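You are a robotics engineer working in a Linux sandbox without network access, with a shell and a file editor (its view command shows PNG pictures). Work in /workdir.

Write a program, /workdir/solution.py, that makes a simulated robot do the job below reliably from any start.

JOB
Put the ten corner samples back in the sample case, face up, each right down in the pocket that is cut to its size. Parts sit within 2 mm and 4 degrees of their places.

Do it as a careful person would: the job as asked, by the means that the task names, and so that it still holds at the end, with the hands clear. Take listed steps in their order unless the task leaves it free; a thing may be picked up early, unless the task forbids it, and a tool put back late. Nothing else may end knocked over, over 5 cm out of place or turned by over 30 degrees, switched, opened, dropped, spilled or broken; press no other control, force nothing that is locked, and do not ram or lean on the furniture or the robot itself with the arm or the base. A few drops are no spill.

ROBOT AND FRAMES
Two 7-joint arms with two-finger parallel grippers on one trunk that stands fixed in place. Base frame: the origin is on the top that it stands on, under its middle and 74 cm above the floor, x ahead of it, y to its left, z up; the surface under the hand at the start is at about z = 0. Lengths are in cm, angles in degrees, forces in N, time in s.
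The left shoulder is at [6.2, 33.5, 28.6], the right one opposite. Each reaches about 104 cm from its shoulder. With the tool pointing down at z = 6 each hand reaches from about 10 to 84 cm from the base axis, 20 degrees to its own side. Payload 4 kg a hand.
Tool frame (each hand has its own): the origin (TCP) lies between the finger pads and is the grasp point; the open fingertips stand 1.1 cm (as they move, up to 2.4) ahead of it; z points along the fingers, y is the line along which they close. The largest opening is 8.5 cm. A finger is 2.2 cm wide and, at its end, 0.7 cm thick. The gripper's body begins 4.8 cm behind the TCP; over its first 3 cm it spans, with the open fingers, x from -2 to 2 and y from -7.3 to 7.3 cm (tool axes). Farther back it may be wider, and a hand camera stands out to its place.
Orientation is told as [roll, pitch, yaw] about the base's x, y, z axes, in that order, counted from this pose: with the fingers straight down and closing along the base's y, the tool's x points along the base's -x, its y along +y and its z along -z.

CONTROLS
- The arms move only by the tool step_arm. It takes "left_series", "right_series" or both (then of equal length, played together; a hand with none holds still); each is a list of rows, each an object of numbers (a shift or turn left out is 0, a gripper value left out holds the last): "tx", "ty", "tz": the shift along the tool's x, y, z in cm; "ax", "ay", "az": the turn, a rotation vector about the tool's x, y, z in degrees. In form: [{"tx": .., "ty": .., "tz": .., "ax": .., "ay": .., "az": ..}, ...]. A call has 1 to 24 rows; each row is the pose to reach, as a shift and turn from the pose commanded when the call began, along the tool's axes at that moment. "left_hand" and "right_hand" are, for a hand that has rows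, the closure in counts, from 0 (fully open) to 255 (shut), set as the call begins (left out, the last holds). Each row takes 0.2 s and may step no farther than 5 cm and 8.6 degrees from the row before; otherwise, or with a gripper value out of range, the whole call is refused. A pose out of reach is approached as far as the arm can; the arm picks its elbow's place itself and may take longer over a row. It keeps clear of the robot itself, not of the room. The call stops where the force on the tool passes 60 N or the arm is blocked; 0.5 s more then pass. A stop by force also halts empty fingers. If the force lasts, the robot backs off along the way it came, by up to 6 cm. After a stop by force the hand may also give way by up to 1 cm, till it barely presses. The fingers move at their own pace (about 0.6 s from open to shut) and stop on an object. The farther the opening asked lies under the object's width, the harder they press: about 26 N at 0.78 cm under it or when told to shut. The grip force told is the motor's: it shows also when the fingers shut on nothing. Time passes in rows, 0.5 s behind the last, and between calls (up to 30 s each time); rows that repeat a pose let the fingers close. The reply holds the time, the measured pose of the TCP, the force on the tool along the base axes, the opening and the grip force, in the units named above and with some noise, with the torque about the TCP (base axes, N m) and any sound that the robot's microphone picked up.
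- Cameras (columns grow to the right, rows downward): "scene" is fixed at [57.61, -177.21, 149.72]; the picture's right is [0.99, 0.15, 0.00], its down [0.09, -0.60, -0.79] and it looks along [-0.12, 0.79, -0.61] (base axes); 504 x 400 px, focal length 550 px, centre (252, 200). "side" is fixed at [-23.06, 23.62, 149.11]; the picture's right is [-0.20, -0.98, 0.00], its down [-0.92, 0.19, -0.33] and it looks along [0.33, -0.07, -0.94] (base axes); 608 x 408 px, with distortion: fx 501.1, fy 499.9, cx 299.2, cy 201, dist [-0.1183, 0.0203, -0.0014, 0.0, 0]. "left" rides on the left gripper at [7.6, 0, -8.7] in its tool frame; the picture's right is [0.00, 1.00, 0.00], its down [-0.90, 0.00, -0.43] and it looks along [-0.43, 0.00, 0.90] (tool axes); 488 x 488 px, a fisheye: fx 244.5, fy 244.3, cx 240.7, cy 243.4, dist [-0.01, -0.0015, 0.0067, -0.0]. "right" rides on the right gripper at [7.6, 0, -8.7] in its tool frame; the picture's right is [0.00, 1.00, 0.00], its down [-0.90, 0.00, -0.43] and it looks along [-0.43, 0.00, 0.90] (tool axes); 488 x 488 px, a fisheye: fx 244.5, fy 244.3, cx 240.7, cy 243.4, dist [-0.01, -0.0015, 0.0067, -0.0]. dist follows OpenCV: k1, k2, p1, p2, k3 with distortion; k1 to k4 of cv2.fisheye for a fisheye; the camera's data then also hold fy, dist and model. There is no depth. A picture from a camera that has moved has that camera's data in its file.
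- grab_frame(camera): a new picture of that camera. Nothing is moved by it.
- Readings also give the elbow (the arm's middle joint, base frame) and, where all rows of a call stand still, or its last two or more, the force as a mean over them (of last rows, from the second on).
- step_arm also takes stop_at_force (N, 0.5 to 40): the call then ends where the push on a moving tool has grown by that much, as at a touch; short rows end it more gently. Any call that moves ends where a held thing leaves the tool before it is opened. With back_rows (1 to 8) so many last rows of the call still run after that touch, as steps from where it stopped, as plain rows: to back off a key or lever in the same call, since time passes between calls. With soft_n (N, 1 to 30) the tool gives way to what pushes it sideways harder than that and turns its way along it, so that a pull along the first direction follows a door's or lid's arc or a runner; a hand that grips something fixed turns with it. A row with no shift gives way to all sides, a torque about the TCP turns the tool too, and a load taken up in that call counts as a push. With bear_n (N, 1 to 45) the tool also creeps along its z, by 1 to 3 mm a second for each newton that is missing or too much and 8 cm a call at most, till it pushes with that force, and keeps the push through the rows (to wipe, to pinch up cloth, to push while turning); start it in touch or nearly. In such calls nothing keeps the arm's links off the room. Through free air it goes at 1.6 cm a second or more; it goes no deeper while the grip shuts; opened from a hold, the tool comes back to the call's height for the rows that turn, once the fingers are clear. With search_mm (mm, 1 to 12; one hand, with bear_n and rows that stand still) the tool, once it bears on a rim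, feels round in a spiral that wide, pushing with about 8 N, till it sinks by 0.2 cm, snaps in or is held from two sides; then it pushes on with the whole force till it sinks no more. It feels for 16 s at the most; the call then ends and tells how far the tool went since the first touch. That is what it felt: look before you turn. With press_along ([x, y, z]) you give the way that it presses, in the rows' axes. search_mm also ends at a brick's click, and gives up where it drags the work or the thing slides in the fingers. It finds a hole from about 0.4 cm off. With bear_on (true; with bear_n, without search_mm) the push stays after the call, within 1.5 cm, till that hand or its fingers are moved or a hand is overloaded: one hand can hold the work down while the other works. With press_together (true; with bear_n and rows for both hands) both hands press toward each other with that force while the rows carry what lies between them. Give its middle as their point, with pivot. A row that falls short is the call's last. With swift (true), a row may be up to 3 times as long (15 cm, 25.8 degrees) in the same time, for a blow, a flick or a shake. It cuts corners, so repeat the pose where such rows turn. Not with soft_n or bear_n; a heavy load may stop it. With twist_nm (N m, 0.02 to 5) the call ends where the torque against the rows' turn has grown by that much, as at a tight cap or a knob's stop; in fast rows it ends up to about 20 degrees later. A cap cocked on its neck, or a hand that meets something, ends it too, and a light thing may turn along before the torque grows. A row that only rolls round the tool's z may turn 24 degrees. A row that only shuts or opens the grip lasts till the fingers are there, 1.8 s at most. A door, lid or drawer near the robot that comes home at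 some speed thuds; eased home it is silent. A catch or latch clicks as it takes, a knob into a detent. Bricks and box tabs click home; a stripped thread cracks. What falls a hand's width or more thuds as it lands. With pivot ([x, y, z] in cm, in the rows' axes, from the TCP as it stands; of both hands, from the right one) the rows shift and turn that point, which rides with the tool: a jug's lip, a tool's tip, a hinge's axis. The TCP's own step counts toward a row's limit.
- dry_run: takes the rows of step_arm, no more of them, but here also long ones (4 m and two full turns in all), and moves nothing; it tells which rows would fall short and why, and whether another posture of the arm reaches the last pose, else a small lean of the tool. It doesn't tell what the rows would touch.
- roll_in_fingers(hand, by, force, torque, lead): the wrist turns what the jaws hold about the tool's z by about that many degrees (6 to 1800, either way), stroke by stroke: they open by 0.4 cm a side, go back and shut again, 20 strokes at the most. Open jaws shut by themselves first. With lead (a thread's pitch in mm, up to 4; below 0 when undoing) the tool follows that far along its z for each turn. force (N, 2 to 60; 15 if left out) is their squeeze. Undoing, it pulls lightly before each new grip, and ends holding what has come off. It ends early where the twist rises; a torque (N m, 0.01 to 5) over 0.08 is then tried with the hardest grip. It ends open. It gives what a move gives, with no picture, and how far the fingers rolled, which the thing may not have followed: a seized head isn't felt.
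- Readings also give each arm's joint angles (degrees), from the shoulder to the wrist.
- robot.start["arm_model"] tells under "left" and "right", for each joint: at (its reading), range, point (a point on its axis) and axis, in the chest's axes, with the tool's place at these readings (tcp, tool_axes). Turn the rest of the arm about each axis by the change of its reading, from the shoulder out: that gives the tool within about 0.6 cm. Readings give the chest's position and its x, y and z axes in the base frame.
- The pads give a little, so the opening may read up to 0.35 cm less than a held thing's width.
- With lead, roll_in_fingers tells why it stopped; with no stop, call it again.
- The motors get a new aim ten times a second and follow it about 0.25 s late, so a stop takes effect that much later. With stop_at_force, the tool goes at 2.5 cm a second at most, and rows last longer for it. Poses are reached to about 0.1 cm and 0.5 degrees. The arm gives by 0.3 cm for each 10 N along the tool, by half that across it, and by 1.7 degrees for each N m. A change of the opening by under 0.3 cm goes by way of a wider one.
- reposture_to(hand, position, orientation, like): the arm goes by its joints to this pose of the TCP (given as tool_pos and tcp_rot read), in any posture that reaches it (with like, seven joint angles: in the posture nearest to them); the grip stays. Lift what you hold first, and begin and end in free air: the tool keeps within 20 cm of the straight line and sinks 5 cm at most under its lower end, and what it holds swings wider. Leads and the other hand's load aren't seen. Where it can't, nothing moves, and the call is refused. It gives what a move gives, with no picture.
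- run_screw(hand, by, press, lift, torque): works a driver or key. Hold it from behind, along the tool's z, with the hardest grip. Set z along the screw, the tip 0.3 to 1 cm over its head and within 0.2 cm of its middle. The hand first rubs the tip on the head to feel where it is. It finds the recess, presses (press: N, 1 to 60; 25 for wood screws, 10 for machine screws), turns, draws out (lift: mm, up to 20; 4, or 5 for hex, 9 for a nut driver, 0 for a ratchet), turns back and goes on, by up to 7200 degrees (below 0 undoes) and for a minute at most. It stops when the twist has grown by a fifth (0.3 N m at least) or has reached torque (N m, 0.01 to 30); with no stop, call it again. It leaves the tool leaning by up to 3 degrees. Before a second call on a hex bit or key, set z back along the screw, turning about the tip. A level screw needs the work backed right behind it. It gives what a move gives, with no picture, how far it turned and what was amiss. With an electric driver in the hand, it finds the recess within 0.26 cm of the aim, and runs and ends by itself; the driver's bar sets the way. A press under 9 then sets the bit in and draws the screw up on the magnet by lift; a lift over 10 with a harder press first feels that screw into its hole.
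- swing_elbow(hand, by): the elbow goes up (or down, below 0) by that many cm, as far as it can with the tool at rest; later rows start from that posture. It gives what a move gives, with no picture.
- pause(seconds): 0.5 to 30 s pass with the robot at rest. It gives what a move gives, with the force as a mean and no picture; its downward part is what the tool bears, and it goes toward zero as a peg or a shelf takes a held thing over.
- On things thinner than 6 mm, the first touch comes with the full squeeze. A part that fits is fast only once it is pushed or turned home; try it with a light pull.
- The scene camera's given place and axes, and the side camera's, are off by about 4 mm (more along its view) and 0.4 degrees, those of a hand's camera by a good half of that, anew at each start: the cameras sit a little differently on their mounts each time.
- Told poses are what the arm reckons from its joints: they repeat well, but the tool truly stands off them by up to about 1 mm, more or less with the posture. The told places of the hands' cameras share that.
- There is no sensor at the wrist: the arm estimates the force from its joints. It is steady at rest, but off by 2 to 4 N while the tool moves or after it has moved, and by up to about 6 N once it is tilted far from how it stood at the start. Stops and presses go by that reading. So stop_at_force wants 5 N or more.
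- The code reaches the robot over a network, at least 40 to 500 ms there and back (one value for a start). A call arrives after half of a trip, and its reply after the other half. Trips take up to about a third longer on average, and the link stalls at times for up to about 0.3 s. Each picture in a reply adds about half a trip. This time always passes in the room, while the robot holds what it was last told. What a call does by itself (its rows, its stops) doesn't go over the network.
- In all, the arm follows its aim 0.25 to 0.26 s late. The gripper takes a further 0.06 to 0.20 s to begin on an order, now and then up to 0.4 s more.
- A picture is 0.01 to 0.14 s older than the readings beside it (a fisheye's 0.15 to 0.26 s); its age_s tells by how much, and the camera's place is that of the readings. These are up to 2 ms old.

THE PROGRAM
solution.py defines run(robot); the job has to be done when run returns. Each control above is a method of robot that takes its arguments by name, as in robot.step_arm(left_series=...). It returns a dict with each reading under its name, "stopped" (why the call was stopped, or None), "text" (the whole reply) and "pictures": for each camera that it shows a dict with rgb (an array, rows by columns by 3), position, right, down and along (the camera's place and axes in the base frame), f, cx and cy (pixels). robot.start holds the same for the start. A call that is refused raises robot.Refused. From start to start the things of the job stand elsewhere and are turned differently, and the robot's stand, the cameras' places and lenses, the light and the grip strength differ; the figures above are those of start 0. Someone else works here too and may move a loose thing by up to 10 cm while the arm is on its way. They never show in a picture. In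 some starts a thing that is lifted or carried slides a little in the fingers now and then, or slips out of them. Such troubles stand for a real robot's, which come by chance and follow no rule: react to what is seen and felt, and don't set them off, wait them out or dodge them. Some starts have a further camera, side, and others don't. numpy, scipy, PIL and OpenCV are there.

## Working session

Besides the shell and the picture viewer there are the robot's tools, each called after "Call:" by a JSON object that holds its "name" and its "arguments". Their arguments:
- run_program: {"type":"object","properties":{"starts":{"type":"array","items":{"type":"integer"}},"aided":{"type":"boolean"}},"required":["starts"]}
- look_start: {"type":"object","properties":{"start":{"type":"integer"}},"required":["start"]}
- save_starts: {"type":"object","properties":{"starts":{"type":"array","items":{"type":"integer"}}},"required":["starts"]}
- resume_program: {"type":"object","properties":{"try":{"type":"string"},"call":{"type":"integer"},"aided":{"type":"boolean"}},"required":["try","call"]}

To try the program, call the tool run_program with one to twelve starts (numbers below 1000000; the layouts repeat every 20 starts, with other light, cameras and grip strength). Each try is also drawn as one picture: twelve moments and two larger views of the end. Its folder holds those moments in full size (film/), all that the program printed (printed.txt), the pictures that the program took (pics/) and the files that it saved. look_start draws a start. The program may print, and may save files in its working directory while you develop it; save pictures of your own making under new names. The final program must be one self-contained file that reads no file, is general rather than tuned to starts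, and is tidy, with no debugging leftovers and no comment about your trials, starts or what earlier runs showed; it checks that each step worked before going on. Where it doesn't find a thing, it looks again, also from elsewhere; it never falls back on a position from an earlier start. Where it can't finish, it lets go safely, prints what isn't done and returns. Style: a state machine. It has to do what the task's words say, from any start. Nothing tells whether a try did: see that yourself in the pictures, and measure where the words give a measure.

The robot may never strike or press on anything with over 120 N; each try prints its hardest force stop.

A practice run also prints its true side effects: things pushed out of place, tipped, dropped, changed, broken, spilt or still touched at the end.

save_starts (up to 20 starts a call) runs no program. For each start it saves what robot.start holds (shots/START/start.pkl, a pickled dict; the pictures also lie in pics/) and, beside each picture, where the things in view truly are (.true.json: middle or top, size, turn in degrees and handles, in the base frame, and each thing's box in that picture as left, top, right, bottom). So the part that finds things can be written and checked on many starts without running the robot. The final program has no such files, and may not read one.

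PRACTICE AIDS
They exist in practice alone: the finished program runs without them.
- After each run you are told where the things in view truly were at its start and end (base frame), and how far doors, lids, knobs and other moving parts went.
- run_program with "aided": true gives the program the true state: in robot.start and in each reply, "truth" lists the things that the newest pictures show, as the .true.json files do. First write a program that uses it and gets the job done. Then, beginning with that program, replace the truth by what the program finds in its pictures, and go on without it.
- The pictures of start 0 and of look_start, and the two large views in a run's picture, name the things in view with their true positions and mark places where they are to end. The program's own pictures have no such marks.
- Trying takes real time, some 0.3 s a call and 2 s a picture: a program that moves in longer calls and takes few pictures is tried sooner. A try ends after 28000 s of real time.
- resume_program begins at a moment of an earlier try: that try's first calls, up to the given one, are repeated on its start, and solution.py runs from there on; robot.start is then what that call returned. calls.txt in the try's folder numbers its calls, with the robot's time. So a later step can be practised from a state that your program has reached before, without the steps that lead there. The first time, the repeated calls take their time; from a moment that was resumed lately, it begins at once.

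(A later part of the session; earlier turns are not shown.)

View /workdir/v/a.png

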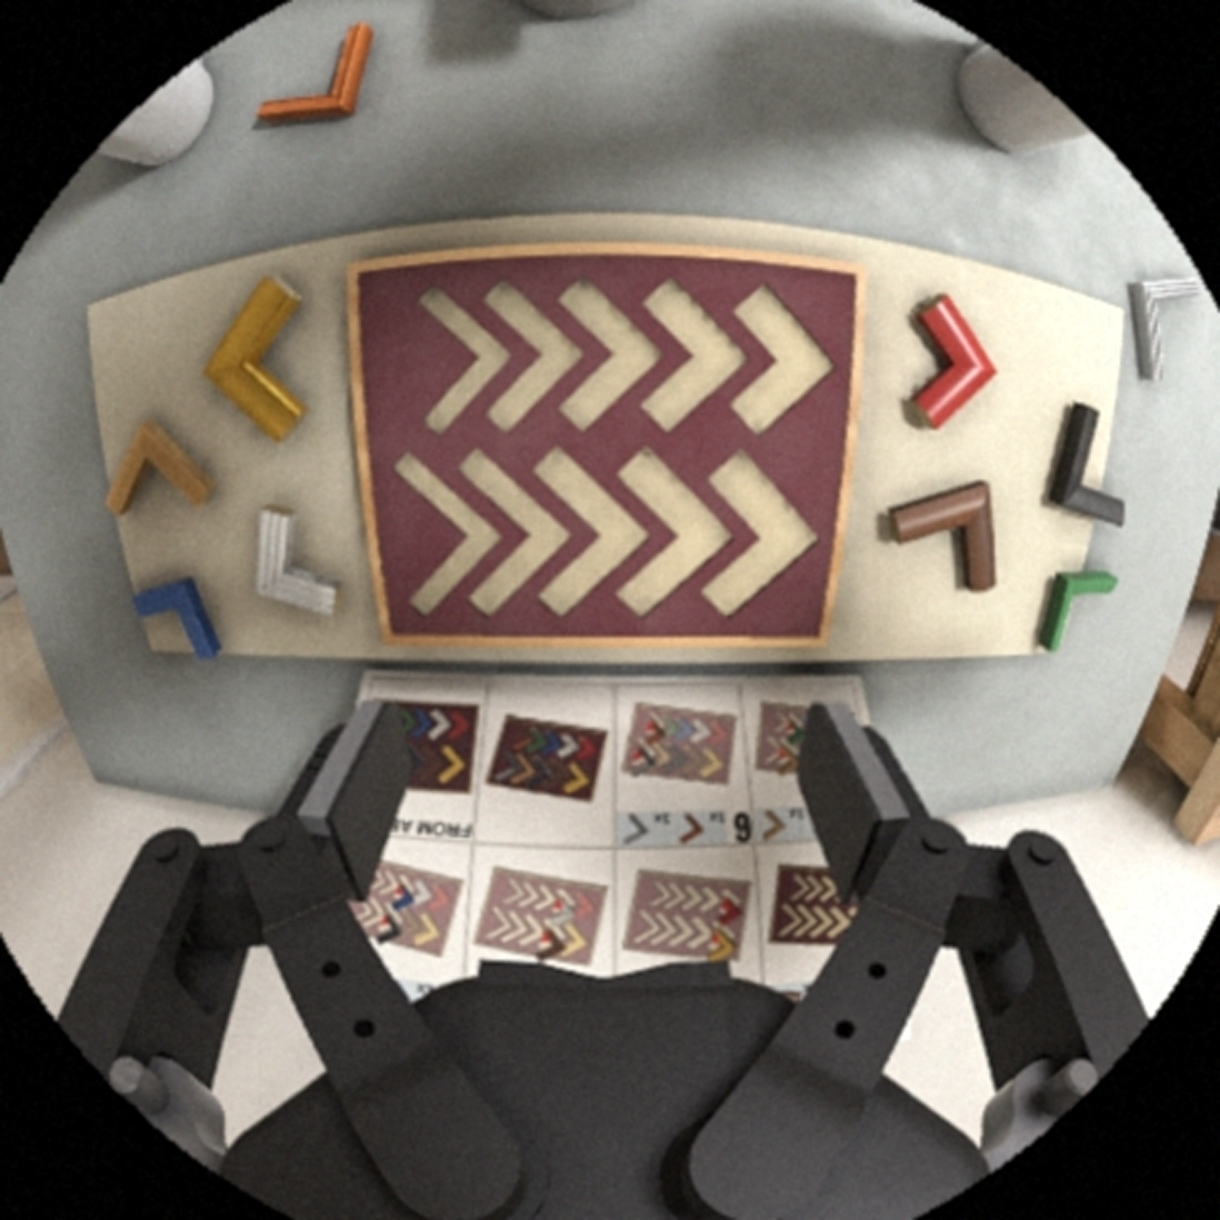

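View /workdir/v/b.png

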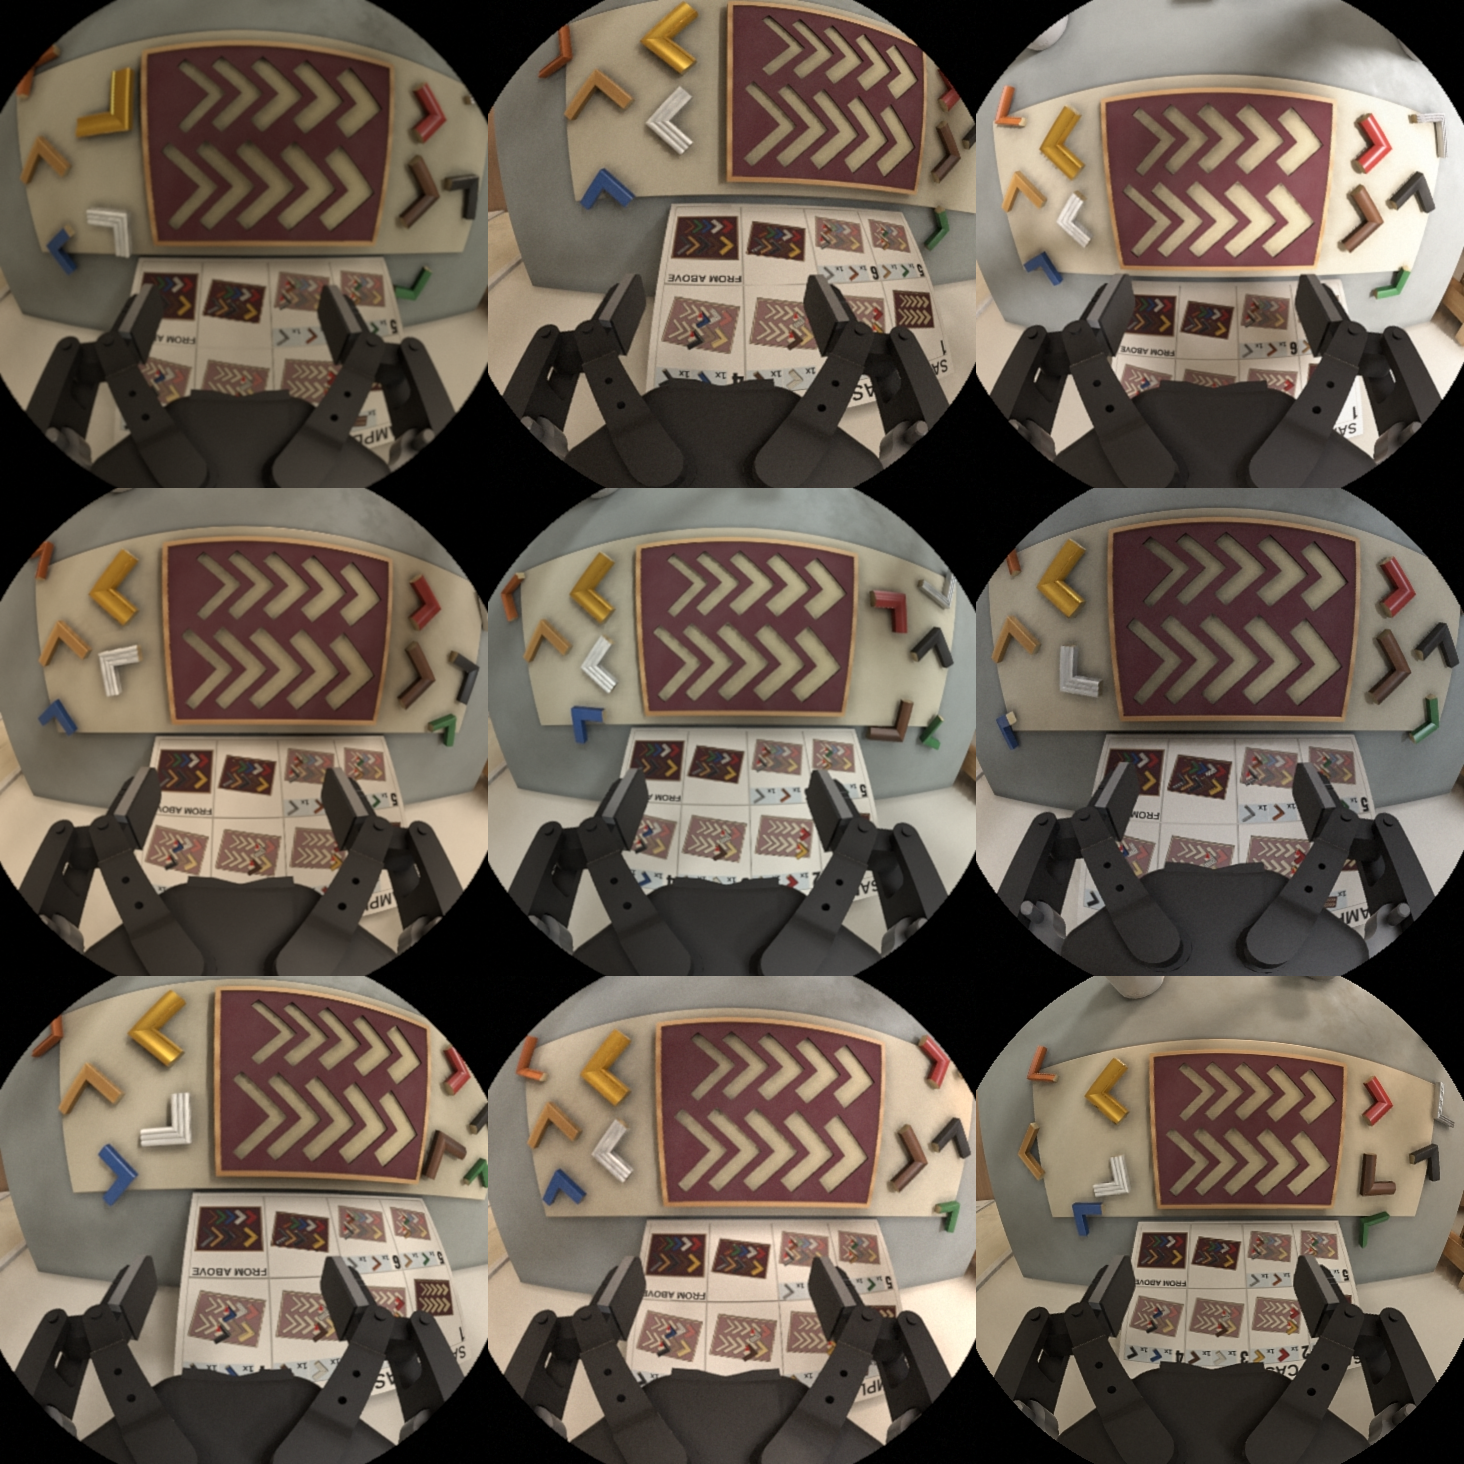

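```bash
cd /workdir && python3 -c "
import cv2,numpy as np
import json,pickle
for i in range(10,20):
    d=pickle.load(open(f'shots/{i}/start.pkl','rb'))
    print(i,d['left_tool_pos'],d['right_tool_pos'],d['left_joint angles'],d['right_joint angles'],list(d['pictures']))
    seen={}
    for c in d['pictures']:
      for t in json.load(open(f'shots/{i}/pics/000_{c}.true.json'))['things']: seen[t['name']]=t
    for t in seen.values():
        print('   ',t['name'].replace(' corner sample',''),t['centre'],t['yaw'],t['tilt'],t['foot_top_z'] if t['tilt'] else '')
ims=[cv2.imread(f'shots/{i}/pics/000_side.png') for i in range(20)]
print([i.shape for i in ims])
ims=[cv2.resize(i,(456,306),interpolation=cv2.INTER_AREA) for i in ims]
cv2.imwrite('v/b.png',np.vstack([np.hstack(ims[i*4:i*4+4]) for i in range(5)]))
"
```

```text
10 [42.43, 17.62, 33.46] [44.05, -13.1, 29.53] [-8.3, 15.8, -41.1, 87.0, 10.5, 81.1, 146.7] [1.4, 21.6, -37.5, 86.7, 13.3, 76.2, 139.8] ['scene', 'right', 'left', 'side']
    gilt [29.3, -31.5, 2.0] 45.0 0 
    walnut [42.5, 15.5, 1.9] -135.0 0 
    black [38.5, 29.0, 2.0] -45.0 0 
    oak [29.9, -50.0, 1.8] -178.0 0 
    silver [21.6, 34.9, 1.4] 142.0 8 [-0.1, 3.0]
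    red [26.9, 15.7, 1.9] -148.0 0 
    white [42.5, -31.7, 1.8] 45.0 0 
    blue [49.5, -45.0, 1.8] -45.0 0 
    green [56.5, 26.1, 1.7] 39.0 7 [0.0, 3.3]
    cherry [18.1, -42.8, 1.5] 0.0 8 [0.0, 3.1]
    sample case [37.5, -8.0, 1.8] -90.0 0 
    sample case leaflet [64.5, -8.0, 13.3] -90.0 0 
    cream work board [37.5, -8.0, 0.5] -90.0 0 
11 [42.74, 17.02, 34.97] [52.95, -25.65, 26.76] [-0.4, 14.5, -31.3, 84.1, 7.4, 83.4, 149.2] [-26.9, 39.3, -66.2, 81.1, 35.8, 82.2, 141.1] ['scene', 'right', 'left', 'side']
    gilt [29.3, -31.5, 2.0] 45.0 0 
    walnut [42.5, 15.5, 1.9] -135.0 0 
    black [38.5, 29.0, 2.0] -45.0 0 
    oak [38.5, -45.0, 1.8] -45.0 0 
    silver [22.5, 31.0, 1.8] 133.0 0 
    red [28.1, 17.2, 1.9] 169.0 0 
    white [42.5, -31.7, 1.8] 45.0 0 
    blue [51.5, -45.6, 1.8] 56.0 0 
    green [55.7, 23.4, 1.7] 40.0 8 [0.0, 3.5]
    cherry [25.7, -49.5, 2.0] -4.0 0 
    sample case leaflet [64.5, -8.0, 13.3] -90.0 0 
    sample case [37.5, -8.0, 1.8] -90.0 0 
    cream work board [37.5, -8.0, 0.5] -90.0 0 
12 [48.36, 24.85, 32.64] [36.11, -10.54, 35.42] [-20.7, 23.0, -47.3, 81.7, 16.9, 82.6, 153.4] [20.6, 9.7, -19.4, 87.7, 3.3, 83.2, 140.0] ['scene', 'right', 'left', 'side']
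    gilt [29.3, -31.5, 2.0] 45.0 0 
    walnut [42.5, 15.5, 1.9] -135.0 0 
    black [38.5, 29.0, 2.0] -45.0 0 
    oak [39.0, -43.8, 1.8] 91.0 0 
    silver [25.7, 31.7, 1.8] -99.0 0 
    red [29.3, 15.7, 1.9] -135.0 0 
    white [45.1, -32.8, 1.8] 106.0 0 
    blue [50.8, -53.9, 1.4] -159.0 12 [-0.4, 3.2]
    green [55.4, 32.1, 1.8] -142.0 8 [0.0, 3.5]
    cherry [23.1, -54.2, 1.6] -77.0 8 [0.0, 3.3]
    sample case [37.5, -8.0, 1.8] -90.0 0 
    cream work board [37.5, -8.0, 0.5] -90.0 0 
    sample case leaflet [64.5, -8.0, 13.3] -90.0 0 
13 [40.24, 22.3, 35.54] [48.37, -24.79, 25.64] [-39.8, 31.1, -93.0, 89.2, 31.1, 92.2, 127.7] [-29.9, 34.3, -66.8, 91.0, 32.2, 76.3, 138.8] ['scene', 'right', 'left', 'side']
    gilt [29.3, -31.5, 2.0] 45.0 0 
    walnut [42.5, 15.5, 1.9] -135.0 0 
    black [35.8, 33.9, 2.0] -33.0 0 
    oak [38.5, -45.0, 1.8] -45.0 0 
    silver [10.6, 15.8, 0.9] 49.0 0 
    red [28.2, 17.5, 1.9] 5.0 0 
    white [42.5, -31.7, 1.8] 45.0 0 
    blue [51.7, -48.4, 1.8] 39.0 0 
    green [49.5, 29.0, 2.0] -45.0 0 
    cherry [23.6, -49.2, 2.0] -152.0 0 
    sample case leaflet [64.5, -8.0, 13.3] -90.0 0 
    sample case [37.5, -8.0, 1.8] -90.0 0 
    cream work board [37.5, -8.0, 0.5] -90.0 0 
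14 [47.07, 27.29, 31.25] [44.93, -9.85, 30.41] [-27.1, 21.7, -50.1, 86.9, 16.8, 79.3, 155.9] [10.2, 23.3, -30.9, 81.2, 12.0, 78.8, 138.6] ['scene', 'right', 'left', 'side']
    gilt [29.3, -31.5, 2.0] 45.0 0 
    walnut [42.5, 15.5, 1.9] -135.0 0 
    black [37.5, 33.5, 2.0] -9.0 0 
    oak [36.4, -52.0, 1.8] -100.0 0 
    silver [19.8, 31.9, 1.4] -132.0 7 [0.0, 2.8]
    red [23.7, 17.9, 1.9] -151.0 0 
    white [45.2, -34.6, 1.8] 170.0 0 
    blue [49.2, -52.8, 1.6] 33.0 9 [0.0, 3.3]
    green [52.8, 35.8, 1.6] -140.0 10 [0.0, 3.3]
    cherry [25.1, -53.9, 1.6] 169.0 9 [0.0, 3.2]
    sample case leaflet [64.5, -8.0, 13.3] -90.0 0 
    sample case [37.5, -8.0, 1.8] -90.0 0 
    cream work board [37.5, -8.0, 0.5] -90.0 0 
15 [45.16, 8.27, 28.0] [46.26, -28.55, 34.19] [14.1, 25.1, -27.6, 82.4, 11.7, 75.4, 137.5] [-41.1, 31.3, -79.6, 83.8, 30.8, 89.8, 143.2] ['scene', 'right', 'left', 'side']
    gilt [29.3, -41.5, 2.0] 45.0 0 
    walnut [42.5, 5.5, 1.9] -135.0 0 
    black [38.5, 19.0, 2.0] -45.0 0 
    oak [35.6, -57.5, 1.8] 108.0 0 
    silver [18.6, 17.9, 1.4] -89.0 8 [0.0, 2.9]
    red [29.3, 5.7, 1.9] -135.0 0 
    white [45.9, -40.9, 1.8] -14.0 0 
    blue [49.5, -55.0, 1.8] -45.0 0 
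    green [53.1, 21.2, 2.0] -38.0 0 
    cherry [10.8, -49.7, 1.1] -57.0 0 
    sample case leaflet [64.5, -18.0, 13.3] -90.0 0 
    sample case [37.5, -18.0, 1.8] -90.0 0 
    cream work board [37.5, -18.0, 0.5] -90.0 0 
16 [44.04, 13.1, 29.02] [47.62, -26.25, 29.14] [6.4, 20.3, -29.7, 87.7, 10.3, 74.6, 142.7] [-36.1, 37.3, -79.5, 88.2, 36.7, 85.0, 135.6] ['scene', 'right', 'left', 'side']
    gilt [29.3, -41.5, 2.0] 45.0 0 
    walnut [42.5, 5.5, 1.9] -135.0 0 
    black [41.3, 19.0, 2.0] -69.0 0 
    oak [30.8, -54.0, 1.8] -176.0 0 
    silver [20.1, 22.8, 1.4] -127.0 7 [0.0, 2.8]
    red [29.3, 5.7, 1.9] -135.0 0 
    white [42.5, -41.7, 1.8] 45.0 0 
    blue [49.5, -55.0, 1.8] -45.0 0 
    green [53.9, 23.0, 2.0] -99.0 0 
    cherry [7.2, -45.7, 1.1] 146.0 0 
    sample case leaflet [64.5, -18.0, 13.3] -90.0 0 
    sample case [37.5, -18.0, 1.8] -90.0 0 
    cream work board [37.5, -18.0, 0.5] -90.0 0 
17 [41.55, 19.75, 26.72] [41.32, -20.25, 33.66] [-9.9, 16.0, -38.5, 99.3, 10.6, 68.3, 148.5] [-27.1, 18.2, -63.0, 89.7, 16.2, 82.1, 143.0] ['scene', 'right', 'left', 'side']
    gilt [29.3, -36.5, 2.0] 45.0 0 
    walnut [48.1, 12.4, 1.9] -174.0 0 
    black [40.0, 32.0, 1.7] -11.0 9 [-0.1, 3.5]
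    oak [38.5, -50.0, 1.8] -45.0 0 
    silver [26.4, 27.2, 1.8] -59.0 0 
    red [27.5, 12.1, 1.9] 3.0 0 
    white [42.5, -36.7, 1.8] 45.0 0 
    blue [53.7, -53.3, 1.8] -5.0 0 
    green [56.2, 22.2, 1.6] 0.0 9 [0.0, 3.2]
    cherry [24.8, -59.1, 1.7] -68.0 8 [0.0, 3.4]
    sample case [37.5, -13.0, 1.8] -90.0 0 
    cream work board [37.5, -13.0, 0.5] -90.0 0 
    sample case leaflet [64.5, -13.0, 13.3] -90.0 0 
18 [42.39, 17.78, 35.53] [49.77, -21.98, 30.07] [-0.8, 13.5, -30.2, 84.1, 6.8, 84.2, 150.5] [-22.7, 32.4, -62.7, 81.4, 28.7, 83.2, 140.3] ['scene', 'right', 'left', 'side']
    gilt [29.3, -36.5, 2.0] 45.0 0 
    walnut [42.5, 10.5, 1.9] -135.0 0 
    black [38.5, 24.0, 2.0] -45.0 0 
    oak [39.8, -52.4, 1.8] 1.0 0 
    silver [22.1, 26.1, 1.8] 88.0 0 
    red [29.3, 10.7, 1.9] -135.0 0 
    white [42.5, -36.7, 1.8] 45.0 0 
    blue [52.8, -41.7, 1.8] -1.0 0 
    green [55.2, 23.2, 1.6] 124.0 8 [0.0, 3.1]
    cherry [25.4, -54.3, 2.0] -27.0 0 
    sample case leaflet [64.5, -13.0, 13.3] -90.0 0 
    sample case [37.5, -13.0, 1.8] -90.0 0 
    cream work board [37.5, -13.0, 0.5] -90.0 0 
19 [36.86, 7.59, 31.99] [49.67, -40.19, 33.11] [25.3, 13.7, -18.0, 89.1, 4.3, 77.9, 136.3] [32.9, 27.8, 68.9, 81.7, -25.8, 87.7, -145.4] ['scene', 'right', 'left', 'side']
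    gilt [24.3, -41.5, 2.0] 45.0 0 
    walnut [37.5, 5.5, 1.9] -135.0 0 
    black [34.5, 25.9, 2.0] -93.0 13 [0.0, 4.0]
    oak [35.7, -56.0, 1.8] -120.0 0 
    silver [15.8, 20.1, 1.8] 102.0 0 
    red [24.3, 5.7, 1.9] -135.0 0 
    white [39.9, -42.1, 1.8] 137.0 0 
    blue [47.9, -54.2, 1.8] -25.0 0 
    green [49.3, 20.6, 1.9] 137.0 10 [0.0, 3.9]
    cherry [20.9, -63.0, 2.1] 110.0 18 [0.0, 4.2]
    sample case leaflet [60.2, -18.1, 13.3] -90.0 0 
    sample case [32.5, -18.0, 1.8] -90.0 0 
    cream work board [32.5, -18.0, 0.5] -90.0 0 
[(408, 608, 3), (408, 608, 3), (408, 608, 3), (408, 608, 3), (408, 608, 3), (408, 608, 3), (408, 608, 3), (408, 608, 3), (408, 608, 3), (408, 608, 3), (408, 608, 3), (408, 608, 3), (408, 608, 3), (408, 608, 3), (408, 608, 3), (408, 608, 3), (408, 608, 3), (408, 608, 3), (408, 608, 3), (408, 608, 3)]
```

View /workdir/v/b.png

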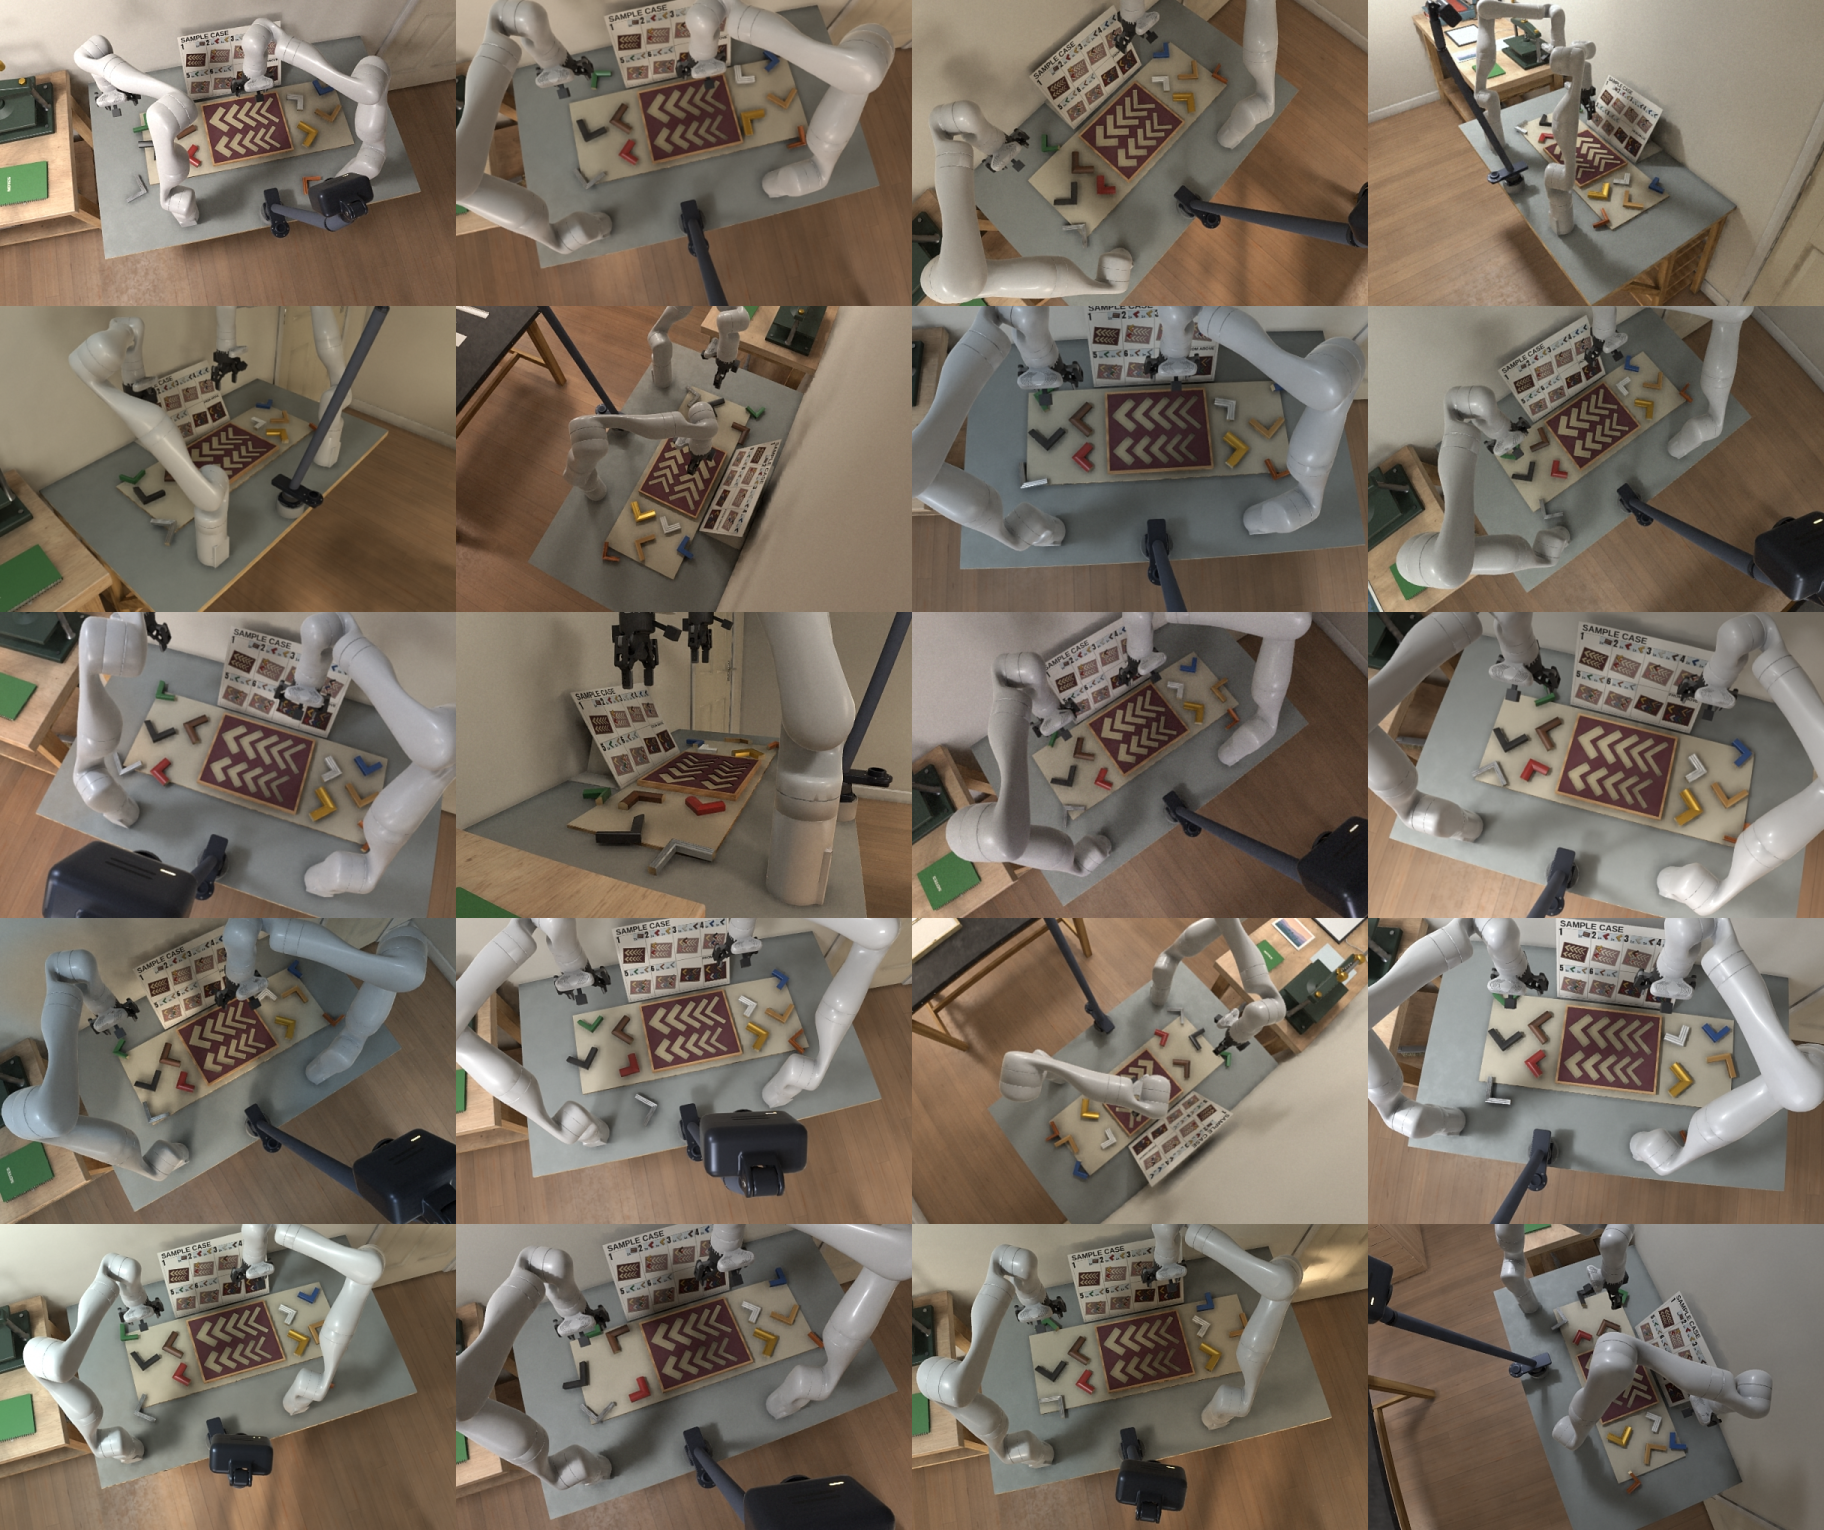

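```bash
cd /workdir && cat > devlib.py <<'EOF'
import numpy as np, pickle
from scipy.spatial.transform import Rotation as Rot
R0=np.diag([-1.,1.,-1.])
def rpy(r,p,y): return Rot.from_euler('xyz',[r,p,y],degrees=True).as_matrix()@R0
class Arm:
    def __init__(s,robot,side):
        s.r=robot; s.side=side; s.last=robot.start; s.sync()
    def meas(s):
        return np.array(s.last[s.side+'_tool_pos'],float), rpy(*s.last[s.side+'_tcp_rot'])
    def sync(s): s.p,s.R=s.meas()
    def move(s,p,R=None,hand=None,step=4.0,turn=8.0,hold=1,**kw):
        p=np.array(p,float); R=s.R if R is None else R
        while True:
            d=s.R.T@(p-s.p); a=Rot.from_matrix(s.R.T@R).as_rotvec(degrees=True)
            n=int(max(1,np.ceil(np.linalg.norm(d)/step),np.ceil(np.linalg.norm(a)/turn)))
            m=min(n,24-hold)
            fr=[(i+1)/n for i in range(m)]; fr+= [fr[-1]]*hold
            rows=[dict(zip(('tx','ty','tz','ax','ay','az'),map(float,np.r_[d*f,a*f]))) for f in fr]
            args={s.side+'_series':rows}
            if hand is not None: args[s.side+'_hand']=hand
            s.last=s.r.step_arm(**args,**kw)
            if s.last['stopped']:
                print('STOP',s.last['stopped']); s.sync(); return s.last
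            s.p=s.p+s.R@d*fr[-1]; s.R=s.R@Rot.from_rotvec(a*fr[-1],degrees=True).as_matrix()
            if m==n: return s.last
EOF
cat devlib.py > solution.py; cat >> solution.py <<'EOF'
import time,os
def run(robot):
    print(os.getcwd(), os.listdir('.'))
    L=Arm(robot,'left'); Rr=Arm(robot,'right'); shots=[]
    def snap(a,tag):
        t=time.time()
        r=robot.grab_frame(camera=a.side)
        shots.append(dict(tag=tag,side=a.side,pic=r['pictures'][a.side],truth=r.get('truth'),cmd=(a.p,a.R),meas=a.meas()))
        print(tag,a.p.round(2),a.last[a.side+'_tool_pos'],a.last[a.side+'_tcp_rot'],a.last[a.side+'_joint angles'],a.last[a.side+'_wrist_force'],a.last['clock'],round(time.time()-t,2))
        return r
    r=Rr.move([37.6,2,30],rpy(0,-30,0)); print(r['text']); print(list(r), list(r['pictures']))
    r=snap(Rr,'leaf'); print(r['text']); print(list(r)); print(r['truth'][:2] if isinstance(r['truth'],list) else r['truth'])
    Rr.move([47,2,25],rpy(0,-45,0)); snap(Rr,'leaf2')
    Rr.move([38,2,20],rpy(0,0,0)); snap(Rr,'case')
    for yaw in (0,90,-90):
        Rr.move([38,2,20],rpy(0,0,0))
        Rr.move([37.5,2,14],rpy(0,0,yaw)); snap(Rr,'case%d'%yaw)
    for x in (31,44):
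        for y in (-7,2,11):
            Rr.move([x+2,y,7],rpy(0,0,0)); snap(Rr,'near')
    T={t['name'].split()[0]:t for t in (robot.start['truth'] if isinstance(robot.start['truth'],list) else robot.start['truth']['things'])}
    for a,names in ((Rr,['gilt','white','blue','oak']),(L,['green','black','silver','red','walnut'])):
        for n in names:
            c=T[n]['centre']
            a.move([c[0]+2,c[1],8],rpy(0,0,0)); snap(a,n)
            a.move([c[0],c[1]+2,7],rpy(0,0,70)); snap(a,n)
            a.move([c[0],c[1],10],rpy(0,0,0))
        a.move([a.p[0],a.p[1],25])
    pickle.dump(shots,open('shots.pkl','wb'))
EOF
```

```text
(no output)
```

Call:
{"name": "run_program", "arguments": {"starts": [0], "aided": true}}

```text
start 0: the program ran to its end; ended at 104 s after 74 calls; force stops 0; side effects: none; picture: runs/003_start0/film.png
truly, at the start (base frame, cm): gilt corner sample middle [29.3, -21.5, 2.0], turned 45.0 degrees; walnut corner sample middle [43.5, 28.7, 1.9], turned -71.0 degrees; black corner sample middle [35.2, 44.1, 2.0], turned 82.0 degrees; oak corner sample middle [38.5, -35.0, 1.8], turned -45.0 degrees; silver corner sample middle [21.0, 53.1, 0.9], turned 19.0 degrees; red corner sample middle [29.3, 25.7, 1.9], turned -135.0 degrees; white corner sample middle [44.8, -21.6, 1.8], turned 73.0 degrees; blue corner sample middle [50.4, -36.6, 1.8], turned -79.0 degrees; green corner sample middle [48.9, 46.0, 2.0], turned 3.0 degrees; cherry corner sample middle [7.2, -18.8, 1.1], turned 170.0 degrees; sample case middle [37.5, 2.0, 1.8], turned -90.0 degrees; cream work board middle [37.5, 2.0, 0.5], turned -90.0 degrees; sample case leaflet middle [65.1, 2.6, 13.3], turned -91.0 degrees
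truly, at the end (base frame, cm): gilt corner sample middle [29.3, -21.5, 2.0], turned 45.0 degrees; walnut corner sample middle [43.5, 28.7, 1.9], turned -71.0 degrees; black corner sample middle [35.2, 44.1, 2.0], turned 82.0 degrees; oak corner sample middle [38.5, -35.0, 1.8], turned -45.0 degrees; silver corner sample middle [21.0, 53.1, 0.9], turned 19.0 degrees; red corner sample middle [29.3, 25.7, 1.9], turned -135.0 degrees; white corner sample middle [44.8, -21.6, 1.8], turned 73.0 degrees; blue corner sample middle [50.4, -36.6, 1.8], turned -79.0 degrees; green corner sample middle [48.9, 46.0, 2.0], turned 3.0 degrees; cherry corner sample middle [7.2, -18.8, 1.1], turned 170.0 degrees; sample case middle [37.5, 2.0, 1.8], turned -90.0 degrees; cream work board middle [37.5, 2.0, 0.5], turned -90.0 degrees; sample case leaflet middle [65.1, 2.6, 13.3], turned -91.0 degrees
.8, 104.3] [-0.2, -0.1, 0.7] 30.4 1.5
gilt [ 31.3 -21.5   8. ] [31.26, -21.51, 7.99] [0.0, -0.1, 0.0] [-16.6, 33.6, -55.8, 134.1, 50.4, 36.5, 101.8] [0.0, 0.3, 0.4] 33.3 1.3
gilt [ 29.3 -19.5   7. ] [29.27, -19.46, 6.99] [0.0, 0.1, 69.9] [-17.3, 45.1, -70.2, 135.8, 64.3, 47.7, 149.8] [0.2, 0.0, 0.3] 36.0 1.63
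white [ 46.8 -21.6   8. ] [46.77, -21.62, 8.01] [0.0, 0.0, 0.0] [-18.9, 46.8, -54.5, 107.6, 48.5, 52.5, 120.3] [-1.6, 0.2, 0.9] 40.5 1.31
white [ 44.8 -19.6   7. ] [44.75, -19.59, 6.99] [-0.1, 0.0, 70.1] [-21.4, 55.8, -68.2, 110.5, 61.5, 61.0, 175.2] [-0.3, 0.5, -0.1] 43.2 1.61
blue [ 52.4 -36.6   8. ] [52.35, -36.61, 7.96] [-0.1, 0.0, 0.0] [-36.8, 50.7, -54.7, 99.4, 49.1, 57.1, 142.9] [-0.4, -0.5, 0.6] 47.9 1.32
blue [ 50.4 -34.6   7. ] [50.67, -34.87, 7.2] [0.0, 0.0, 58.5] [-37.6, 97.9, -115.9, 103.2, 92.3, 117.0, 175.2] [-0.2, 0.4, -0.1] 51.0 1.6
oak [ 40.5 -35.    8. ] [40.78, -33.32, 8.11] [0.0, -0.2, -11.2] [-46.4, 79.9, -100.3, 121.5, 76.1, 93.4, 92.4] [0.1, -1.0, -0.6] 55.1 1.27
oak [ 38.5 -33.    7. ] [39.28, -30.92, 7.12] [-0.2, -0.2, 58.8] [-41.2, 86.6, -105.3, 124.8, 78.5, 100.4, 153.8] [0.6, 1.1, 1.9] 57.8 1.53
green [50.9 46.   8. ] [50.88, 46.07, 7.99] [0.1, 0.0, 0.0] [12.6, 44.0, 46.2, 101.4, -39.3, 52.1, -129.0] [-0.3, -1.0, 0.0] 64.2 1.58
green [48.9 48.   7. ] [48.83, 48.05, 6.99] [0.0, -0.2, 69.7] [23.1, 61.5, 77.7, 105.1, -64.4, 72.0, -175.0] [0.4, -0.4, -0.3] 67.0 1.27
black [37.2 44.1  8. ] [37.13, 44.11, 8.01] [0.1, -0.1, -0.2] [27.6, 42.6, 70.5, 127.8, -55.3, 50.9, -100.9] [2.0, 0.7, 0.2] 71.3 1.24
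black [35.2 46.1  7. ] [35.14, 46.15, 7.0] [0.0, 0.1, 69.9] [26.4, 53.0, 81.8, 130.1, -63.9, 61.8, -155.6] [1.0, -0.7, 0.7] 74.0 1.19
silver [23.  53.1  8. ] [22.95, 53.14, 8.02] [-0.3, 0.1, -0.1] [-0.8, 34.4, 69.5, 139.1, -53.2, 41.3, -68.1] [1.2, 0.9, -0.3] 78.6 1.23
silver [21.  55.1  7. ] [20.99, 55.14, 6.99] [0.1, -0.2, 70.1] [-3.0, 46.9, 81.8, 139.5, -63.4, 53.8, -119.6] [2.2, -0.4, 0.7] 81.3 1.22
red [31.3 25.7  8. ] [31.25, 25.69, 7.99] [0.0, 0.2, -0.2] [31.4, 20.6, 19.7, 138.2, -17.5, 23.6, -176.6] [0.5, 0.7, 0.7] 89.4 1.58
red [29.3 27.7  7. ] [29.27, 27.72, 7.0] [0.0, 0.1, 69.9] [67.6, 60.2, 98.1, 144.3, -65.6, 70.6, -175.3] [1.4, -0.4, 0.2] 92.2 1.25
walnut [45.5 28.7  8. ] [45.49, 28.72, 8.01] [-0.1, 0.0, 0.0] [52.4, 55.8, 78.6, 115.6, -61.7, 67.1, -126.3] [0.3, -0.3, 0.1] 96.7 1.22
walnut [43.5 30.7  7. ] [43.43, 30.79, 7.08] [0.0, 0.1, 70.1] [46.5, 95.4, 118.7, 120.1, -79.7, 117.5, -175.3] [0.8, 0.0, -0.5] 100.0 1.52
```

```bash
cd /workdir && ls runs/003_start0 runs/003_start0/pics | head -30; head -c 4500 runs/003_start0/printed.txt; head -8 runs/003_start0/calls.txt | cut -c1-200; python3 -c "
import pickle,cv2,numpy as np
S=pickle.load(open('runs/003_start0/shots.pkl','rb'))
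print([s['tag'] for s in S])
ims=[s['pic']['rgb'][::-1,::-1,::-1] for s in S[:2]]
cv2.imwrite('v/a.png',cv2.resize(ims[1],None,fx=2.2,fy=2.2,interpolation=cv2.INTER_CUBIC))
"
```

```text
runs/003_start0:
calls.txt
film
film.png
pics
printed.txt
shots.pkl
solution.py

runs/003_start0/pics:
000_left.json
000_left.png
000_right.json
000_right.png
000_scene.json
000_scene.png
000_side.json
000_side.png
002_right.json
002_right.png
004_right.json
004_right.png
007_right.json
007_right.png
010_right.json
010_right.png
014_right.json
014_right.png
018_right.json
018_right.png
/workdir/runs/003_start0 ['.link', 'solution.py', 'printed.txt', 'pics']
clock: 1.6
left_tool_pos: [41.88, 46.8, 33.35]
left_tcp_rot: [0.1, -0.1, 0.0]
left_wrist_force: [0.3, -1.0, 0.7]
left_ft_torque: [0.15, 0.0, -0.07]
left_gripper_width: 8.52
left_grip_force: 0.0
left_joint angles: [27.3, 15.2, 63.4, 91.7, -13.7, 81.5, -142.7]
left_elbow: [16.7, 28.5, 69.0]
right_tool_pos: [37.59, 2.01, 30.0]
right_tcp_rot: [0.0, -29.9, 0.1]
right_wrist_force: [0.2, -0.5, 0.8]
right_ft_torque: [0.08, 0.11, -0.03]
right_gripper_width: 8.52
right_grip_force: 0.0
right_joint angles: [70.1, 13.3, 6.4, 100.5, 30.7, 56.3, 101.0]
right_elbow: [9.82, -24.0, 69.51]
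right joints allow a turn about the tool's z of: [330.0, -80.0]
chest position: [0.01, -0.0, 28.57]
chest axes: [[1.0, 0.0, 0.0], [0.0, 1.0, 0.0], [0.0, 0.0, 1.0]]
['stopped', 'text', 'clock', 'left_tool_pos', 'left_tcp_rot', 'left_wrist_force', 'left_ft_torque', 'left_gripper_width', 'left_grip_force', 'left_joint angles', 'left_elbow', 'right_tool_pos', 'right_tcp_rot', 'right_wrist_force', 'right_ft_torque', 'right_gripper_width', 'right_grip_force', 'right_joint angles', 'right_elbow', "right joints allow a turn about the tool's z of", 'chest position', 'chest axes', 'truth', 'pictures'] []
leaf [37.6  2.  30. ] [37.59, 2.01, 30.0] [0.0, -29.9, 0.1] [70.1, 13.3, 6.4, 100.5, 30.7, 56.3, 101.0] [0.2, -0.5, 0.8] 1.6 2.13
taken
['stopped', 'text', 'taken', 'truth', 'pictures']
[{'name': 'gilt corner sample', 'centre': [29.3, -21.5, 2.0], 'size': [8.8, 8.8, 2.1], 'yaw': 45.0, 'tilt': 0, 'foot_top_z': [0.9, 3.0]}, {'name': 'walnut corner sample', 'centre': [43.5, 28.7, 1.9], 'size': [8.8, 8.8, 2.0], 'yaw': -71.0, 'tilt': 0, 'foot_top_z': [0.9, 2.9]}]
leaf2 [47.  2. 25.] [46.98, 2.02, 24.96] [0.1, -45.0, -0.1] [72.5, 22.7, 15.1, 108.7, 57.4, 38.8, 77.1] [0.4, -0.9, 0.7] 3.1 1.29
case [38.  2. 20.] [38.03, 1.98, 19.99] [0.2, -0.2, 0.1] [39.3, 28.5, -12.2, 90.2, 6.5, 61.7, 127.0] [-1.3, -0.7, 0.8] 5.2 1.7
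case0 [37.5  2.  14. ] [37.47, 2.02, 13.99] [0.1, 0.0, 0.1] [39.9, 32.8, -12.1, 95.7, 8.1, 52.4, 125.0] [-0.4, 0.0, 0.4] 7.7 1.24
case90 [37.5  2.  14. ] [37.46, 2.01, 13.96] [0.2, -0.1, 89.8] [9.2, 56.2, -75.0, 94.3, 55.9, 75.0, 175.4] [0.0, -0.2, 0.0] 12.2 1.71
case-90 [37.5  2.  14. ] [37.47, 2.03, 14.01] [0.0, -0.1, -89.9] [27.6, 36.3, -32.0, 95.0, 22.5, 55.3, 22.4] [0.6, 0.5, 0.4] 18.7 1.89
near [33. -7.  7.] [33.0, -7.0, 6.98] [0.1, -0.1, 0.1] [8.9, 42.5, -51.6, 117.5, 49.1, 44.5, 88.9] [-0.8, 0.6, 0.7] 22.0 1.24
near [33.  2.  7.] [32.94, 2.01, 6.98] [0.0, -0.1, 0.0] [21.1, 47.7, -50.2, 104.5, 46.9, 51.2, 86.2] [0.6, 0.9, 1.5] 23.5 1.28
near [33. 11.  7.] [33.0, 10.99, 6.98] [0.0, -0.1, 0.0] [31.6, 53.7, -48.8, 88.9, 45.3, 58.7, 86.6] [-0.1, 1.0, 0.4] 25.1 1.49
near [46. -7.  7.] [46.0, -7.03, 7.02] [0.1, -0.1, 0.0] [2.7, 51.3, -51.6, 97.5, 47.8, 55.6, 107.4] [0.3, 1.0, -0.3] 27.2 1.33
near [46.  2.  7.] [45.95, 2.08, 6.97] [0.0, -0.1, 0.0] [14.8, 55.6, -50.0, 85.5, 46.4, 60.9, 104.3] [0.1, 0.2, 1.1] 28.9 1.21
near [46. 11.  7.] [45.93, 11.05, 7.0] [0.0, -0.1, 0.0] [26.4, 61.0, -48.4, 69.8, 45.1, 67.8, 104.3] [-0.2, -0.1, 0.7] 30.4 1.5
gilt [ 31.3 -21.5   8. ] [31.26, -21.51, 7.99] [0.0, -0.1, 0.0] [-16.6, 33.6, -55.8, 134.1, 50.4, 36.5, 101.8] [0.0, 0.3, 0.4] 33.3 1.3
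gilt [ 29.3 -19.5   7. ] [29.27, -19.46, 6.99] [0.0, 0.1, 69.9] [-17.3, 45.1, -70.2, 135.8, 64.3, 47.7, 149.8] [0.2, 0.0, 0.3] 36.0 1.63
white [ 46.8 -21.6   8. ] [46.77, -21.62, 8.01] [0.0, 0.0, 0.0] [-18.9, 46.8, -54.5, 107.6, 48.5, 52.5, 120.3] [-1.6, 0.2, 0.9] 40.5 1.31
white [ 44.8 -19.6   7. ] [44.75, -19.59, 6.99] [-0.1, 0.0, 70.1] [-21.4, 55.8, -68.2, 110.5, 61.5, 61.0, 175.2] [-0.3, 0.5, -0.1] 43.2 1.61
blue [ 52.4 -36.6   8. ] [52.35, -36.61, 7.96] [-0.1, 0.0, 0.0] [-36.8, 50.7, -54.7, 99.4, 49.1, 57.1, 142.9] [-0.4, -0.5, 0.6] 47.9 1.32
blue [ 50.4 -34.6   7. ] [50.67, -34.87, 7.2] [0.0, 0.0, 58.5] [-37.6, 97.9, -115.9, 103.2, 92.3, 117.0, 175.2] [-0.2, 0.4, -0.1] 51.0 1.6
oak [ 40.5 -35.    8. ] [40.78, -33.32, 8.11] [0.0, -0.2, -11.2] [-46.4, 79.9, -100.3, 121.5, 76.1, 93.4, 92.4] [0.1, -1.0, -0.6] 55.1 1.27
oak [ 38.5 -33.    7. ] [39.28, -30.92, 7.12] [-0.2, -0.2, 58.8] [-41.2, 86.6, -105.3, 124.8, 78.5, 100.4, 153.8] [0.6, 1.1, 1.9] 57.8 1.53
green [50.9 46.   8. ] [50.88, 46.07, 7.99] [0.1, 0.0, 0.0] [12.6, 44.0, 46.2, 101.4, -39.3, 52.1, -129.0] [-0.3, -1.0, 0.0] 64.2 1.58
green [48.9 48.   7. ] [48.83, 48.05, 6.99] [0.0, -0.2, 69.7] [23.1, 61.5, 77.7, 105.1, -64.4, 72.0, -175.0] [0.4, -0.4, -1 1.6 s step_arm
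2 1.7 s grab_frame
3 3.1 s step_arm
4 3.2 s grab_frame
5 5.2 s step_arm
6 5.3 s grab_frame
7 6.5 s step_arm
8 7.7 s step_arm
['leaf', 'leaf2', 'case', 'case0', 'case90', 'case-90', 'near', 'near', 'near', 'near', 'near', 'near', 'gilt', 'gilt', 'white', 'white', 'blue', 'blue', 'oak', 'oak', 'green', 'green', 'black', 'black', 'silver', 'silver', 'red', 'red', 'walnut', 'walnut']
```

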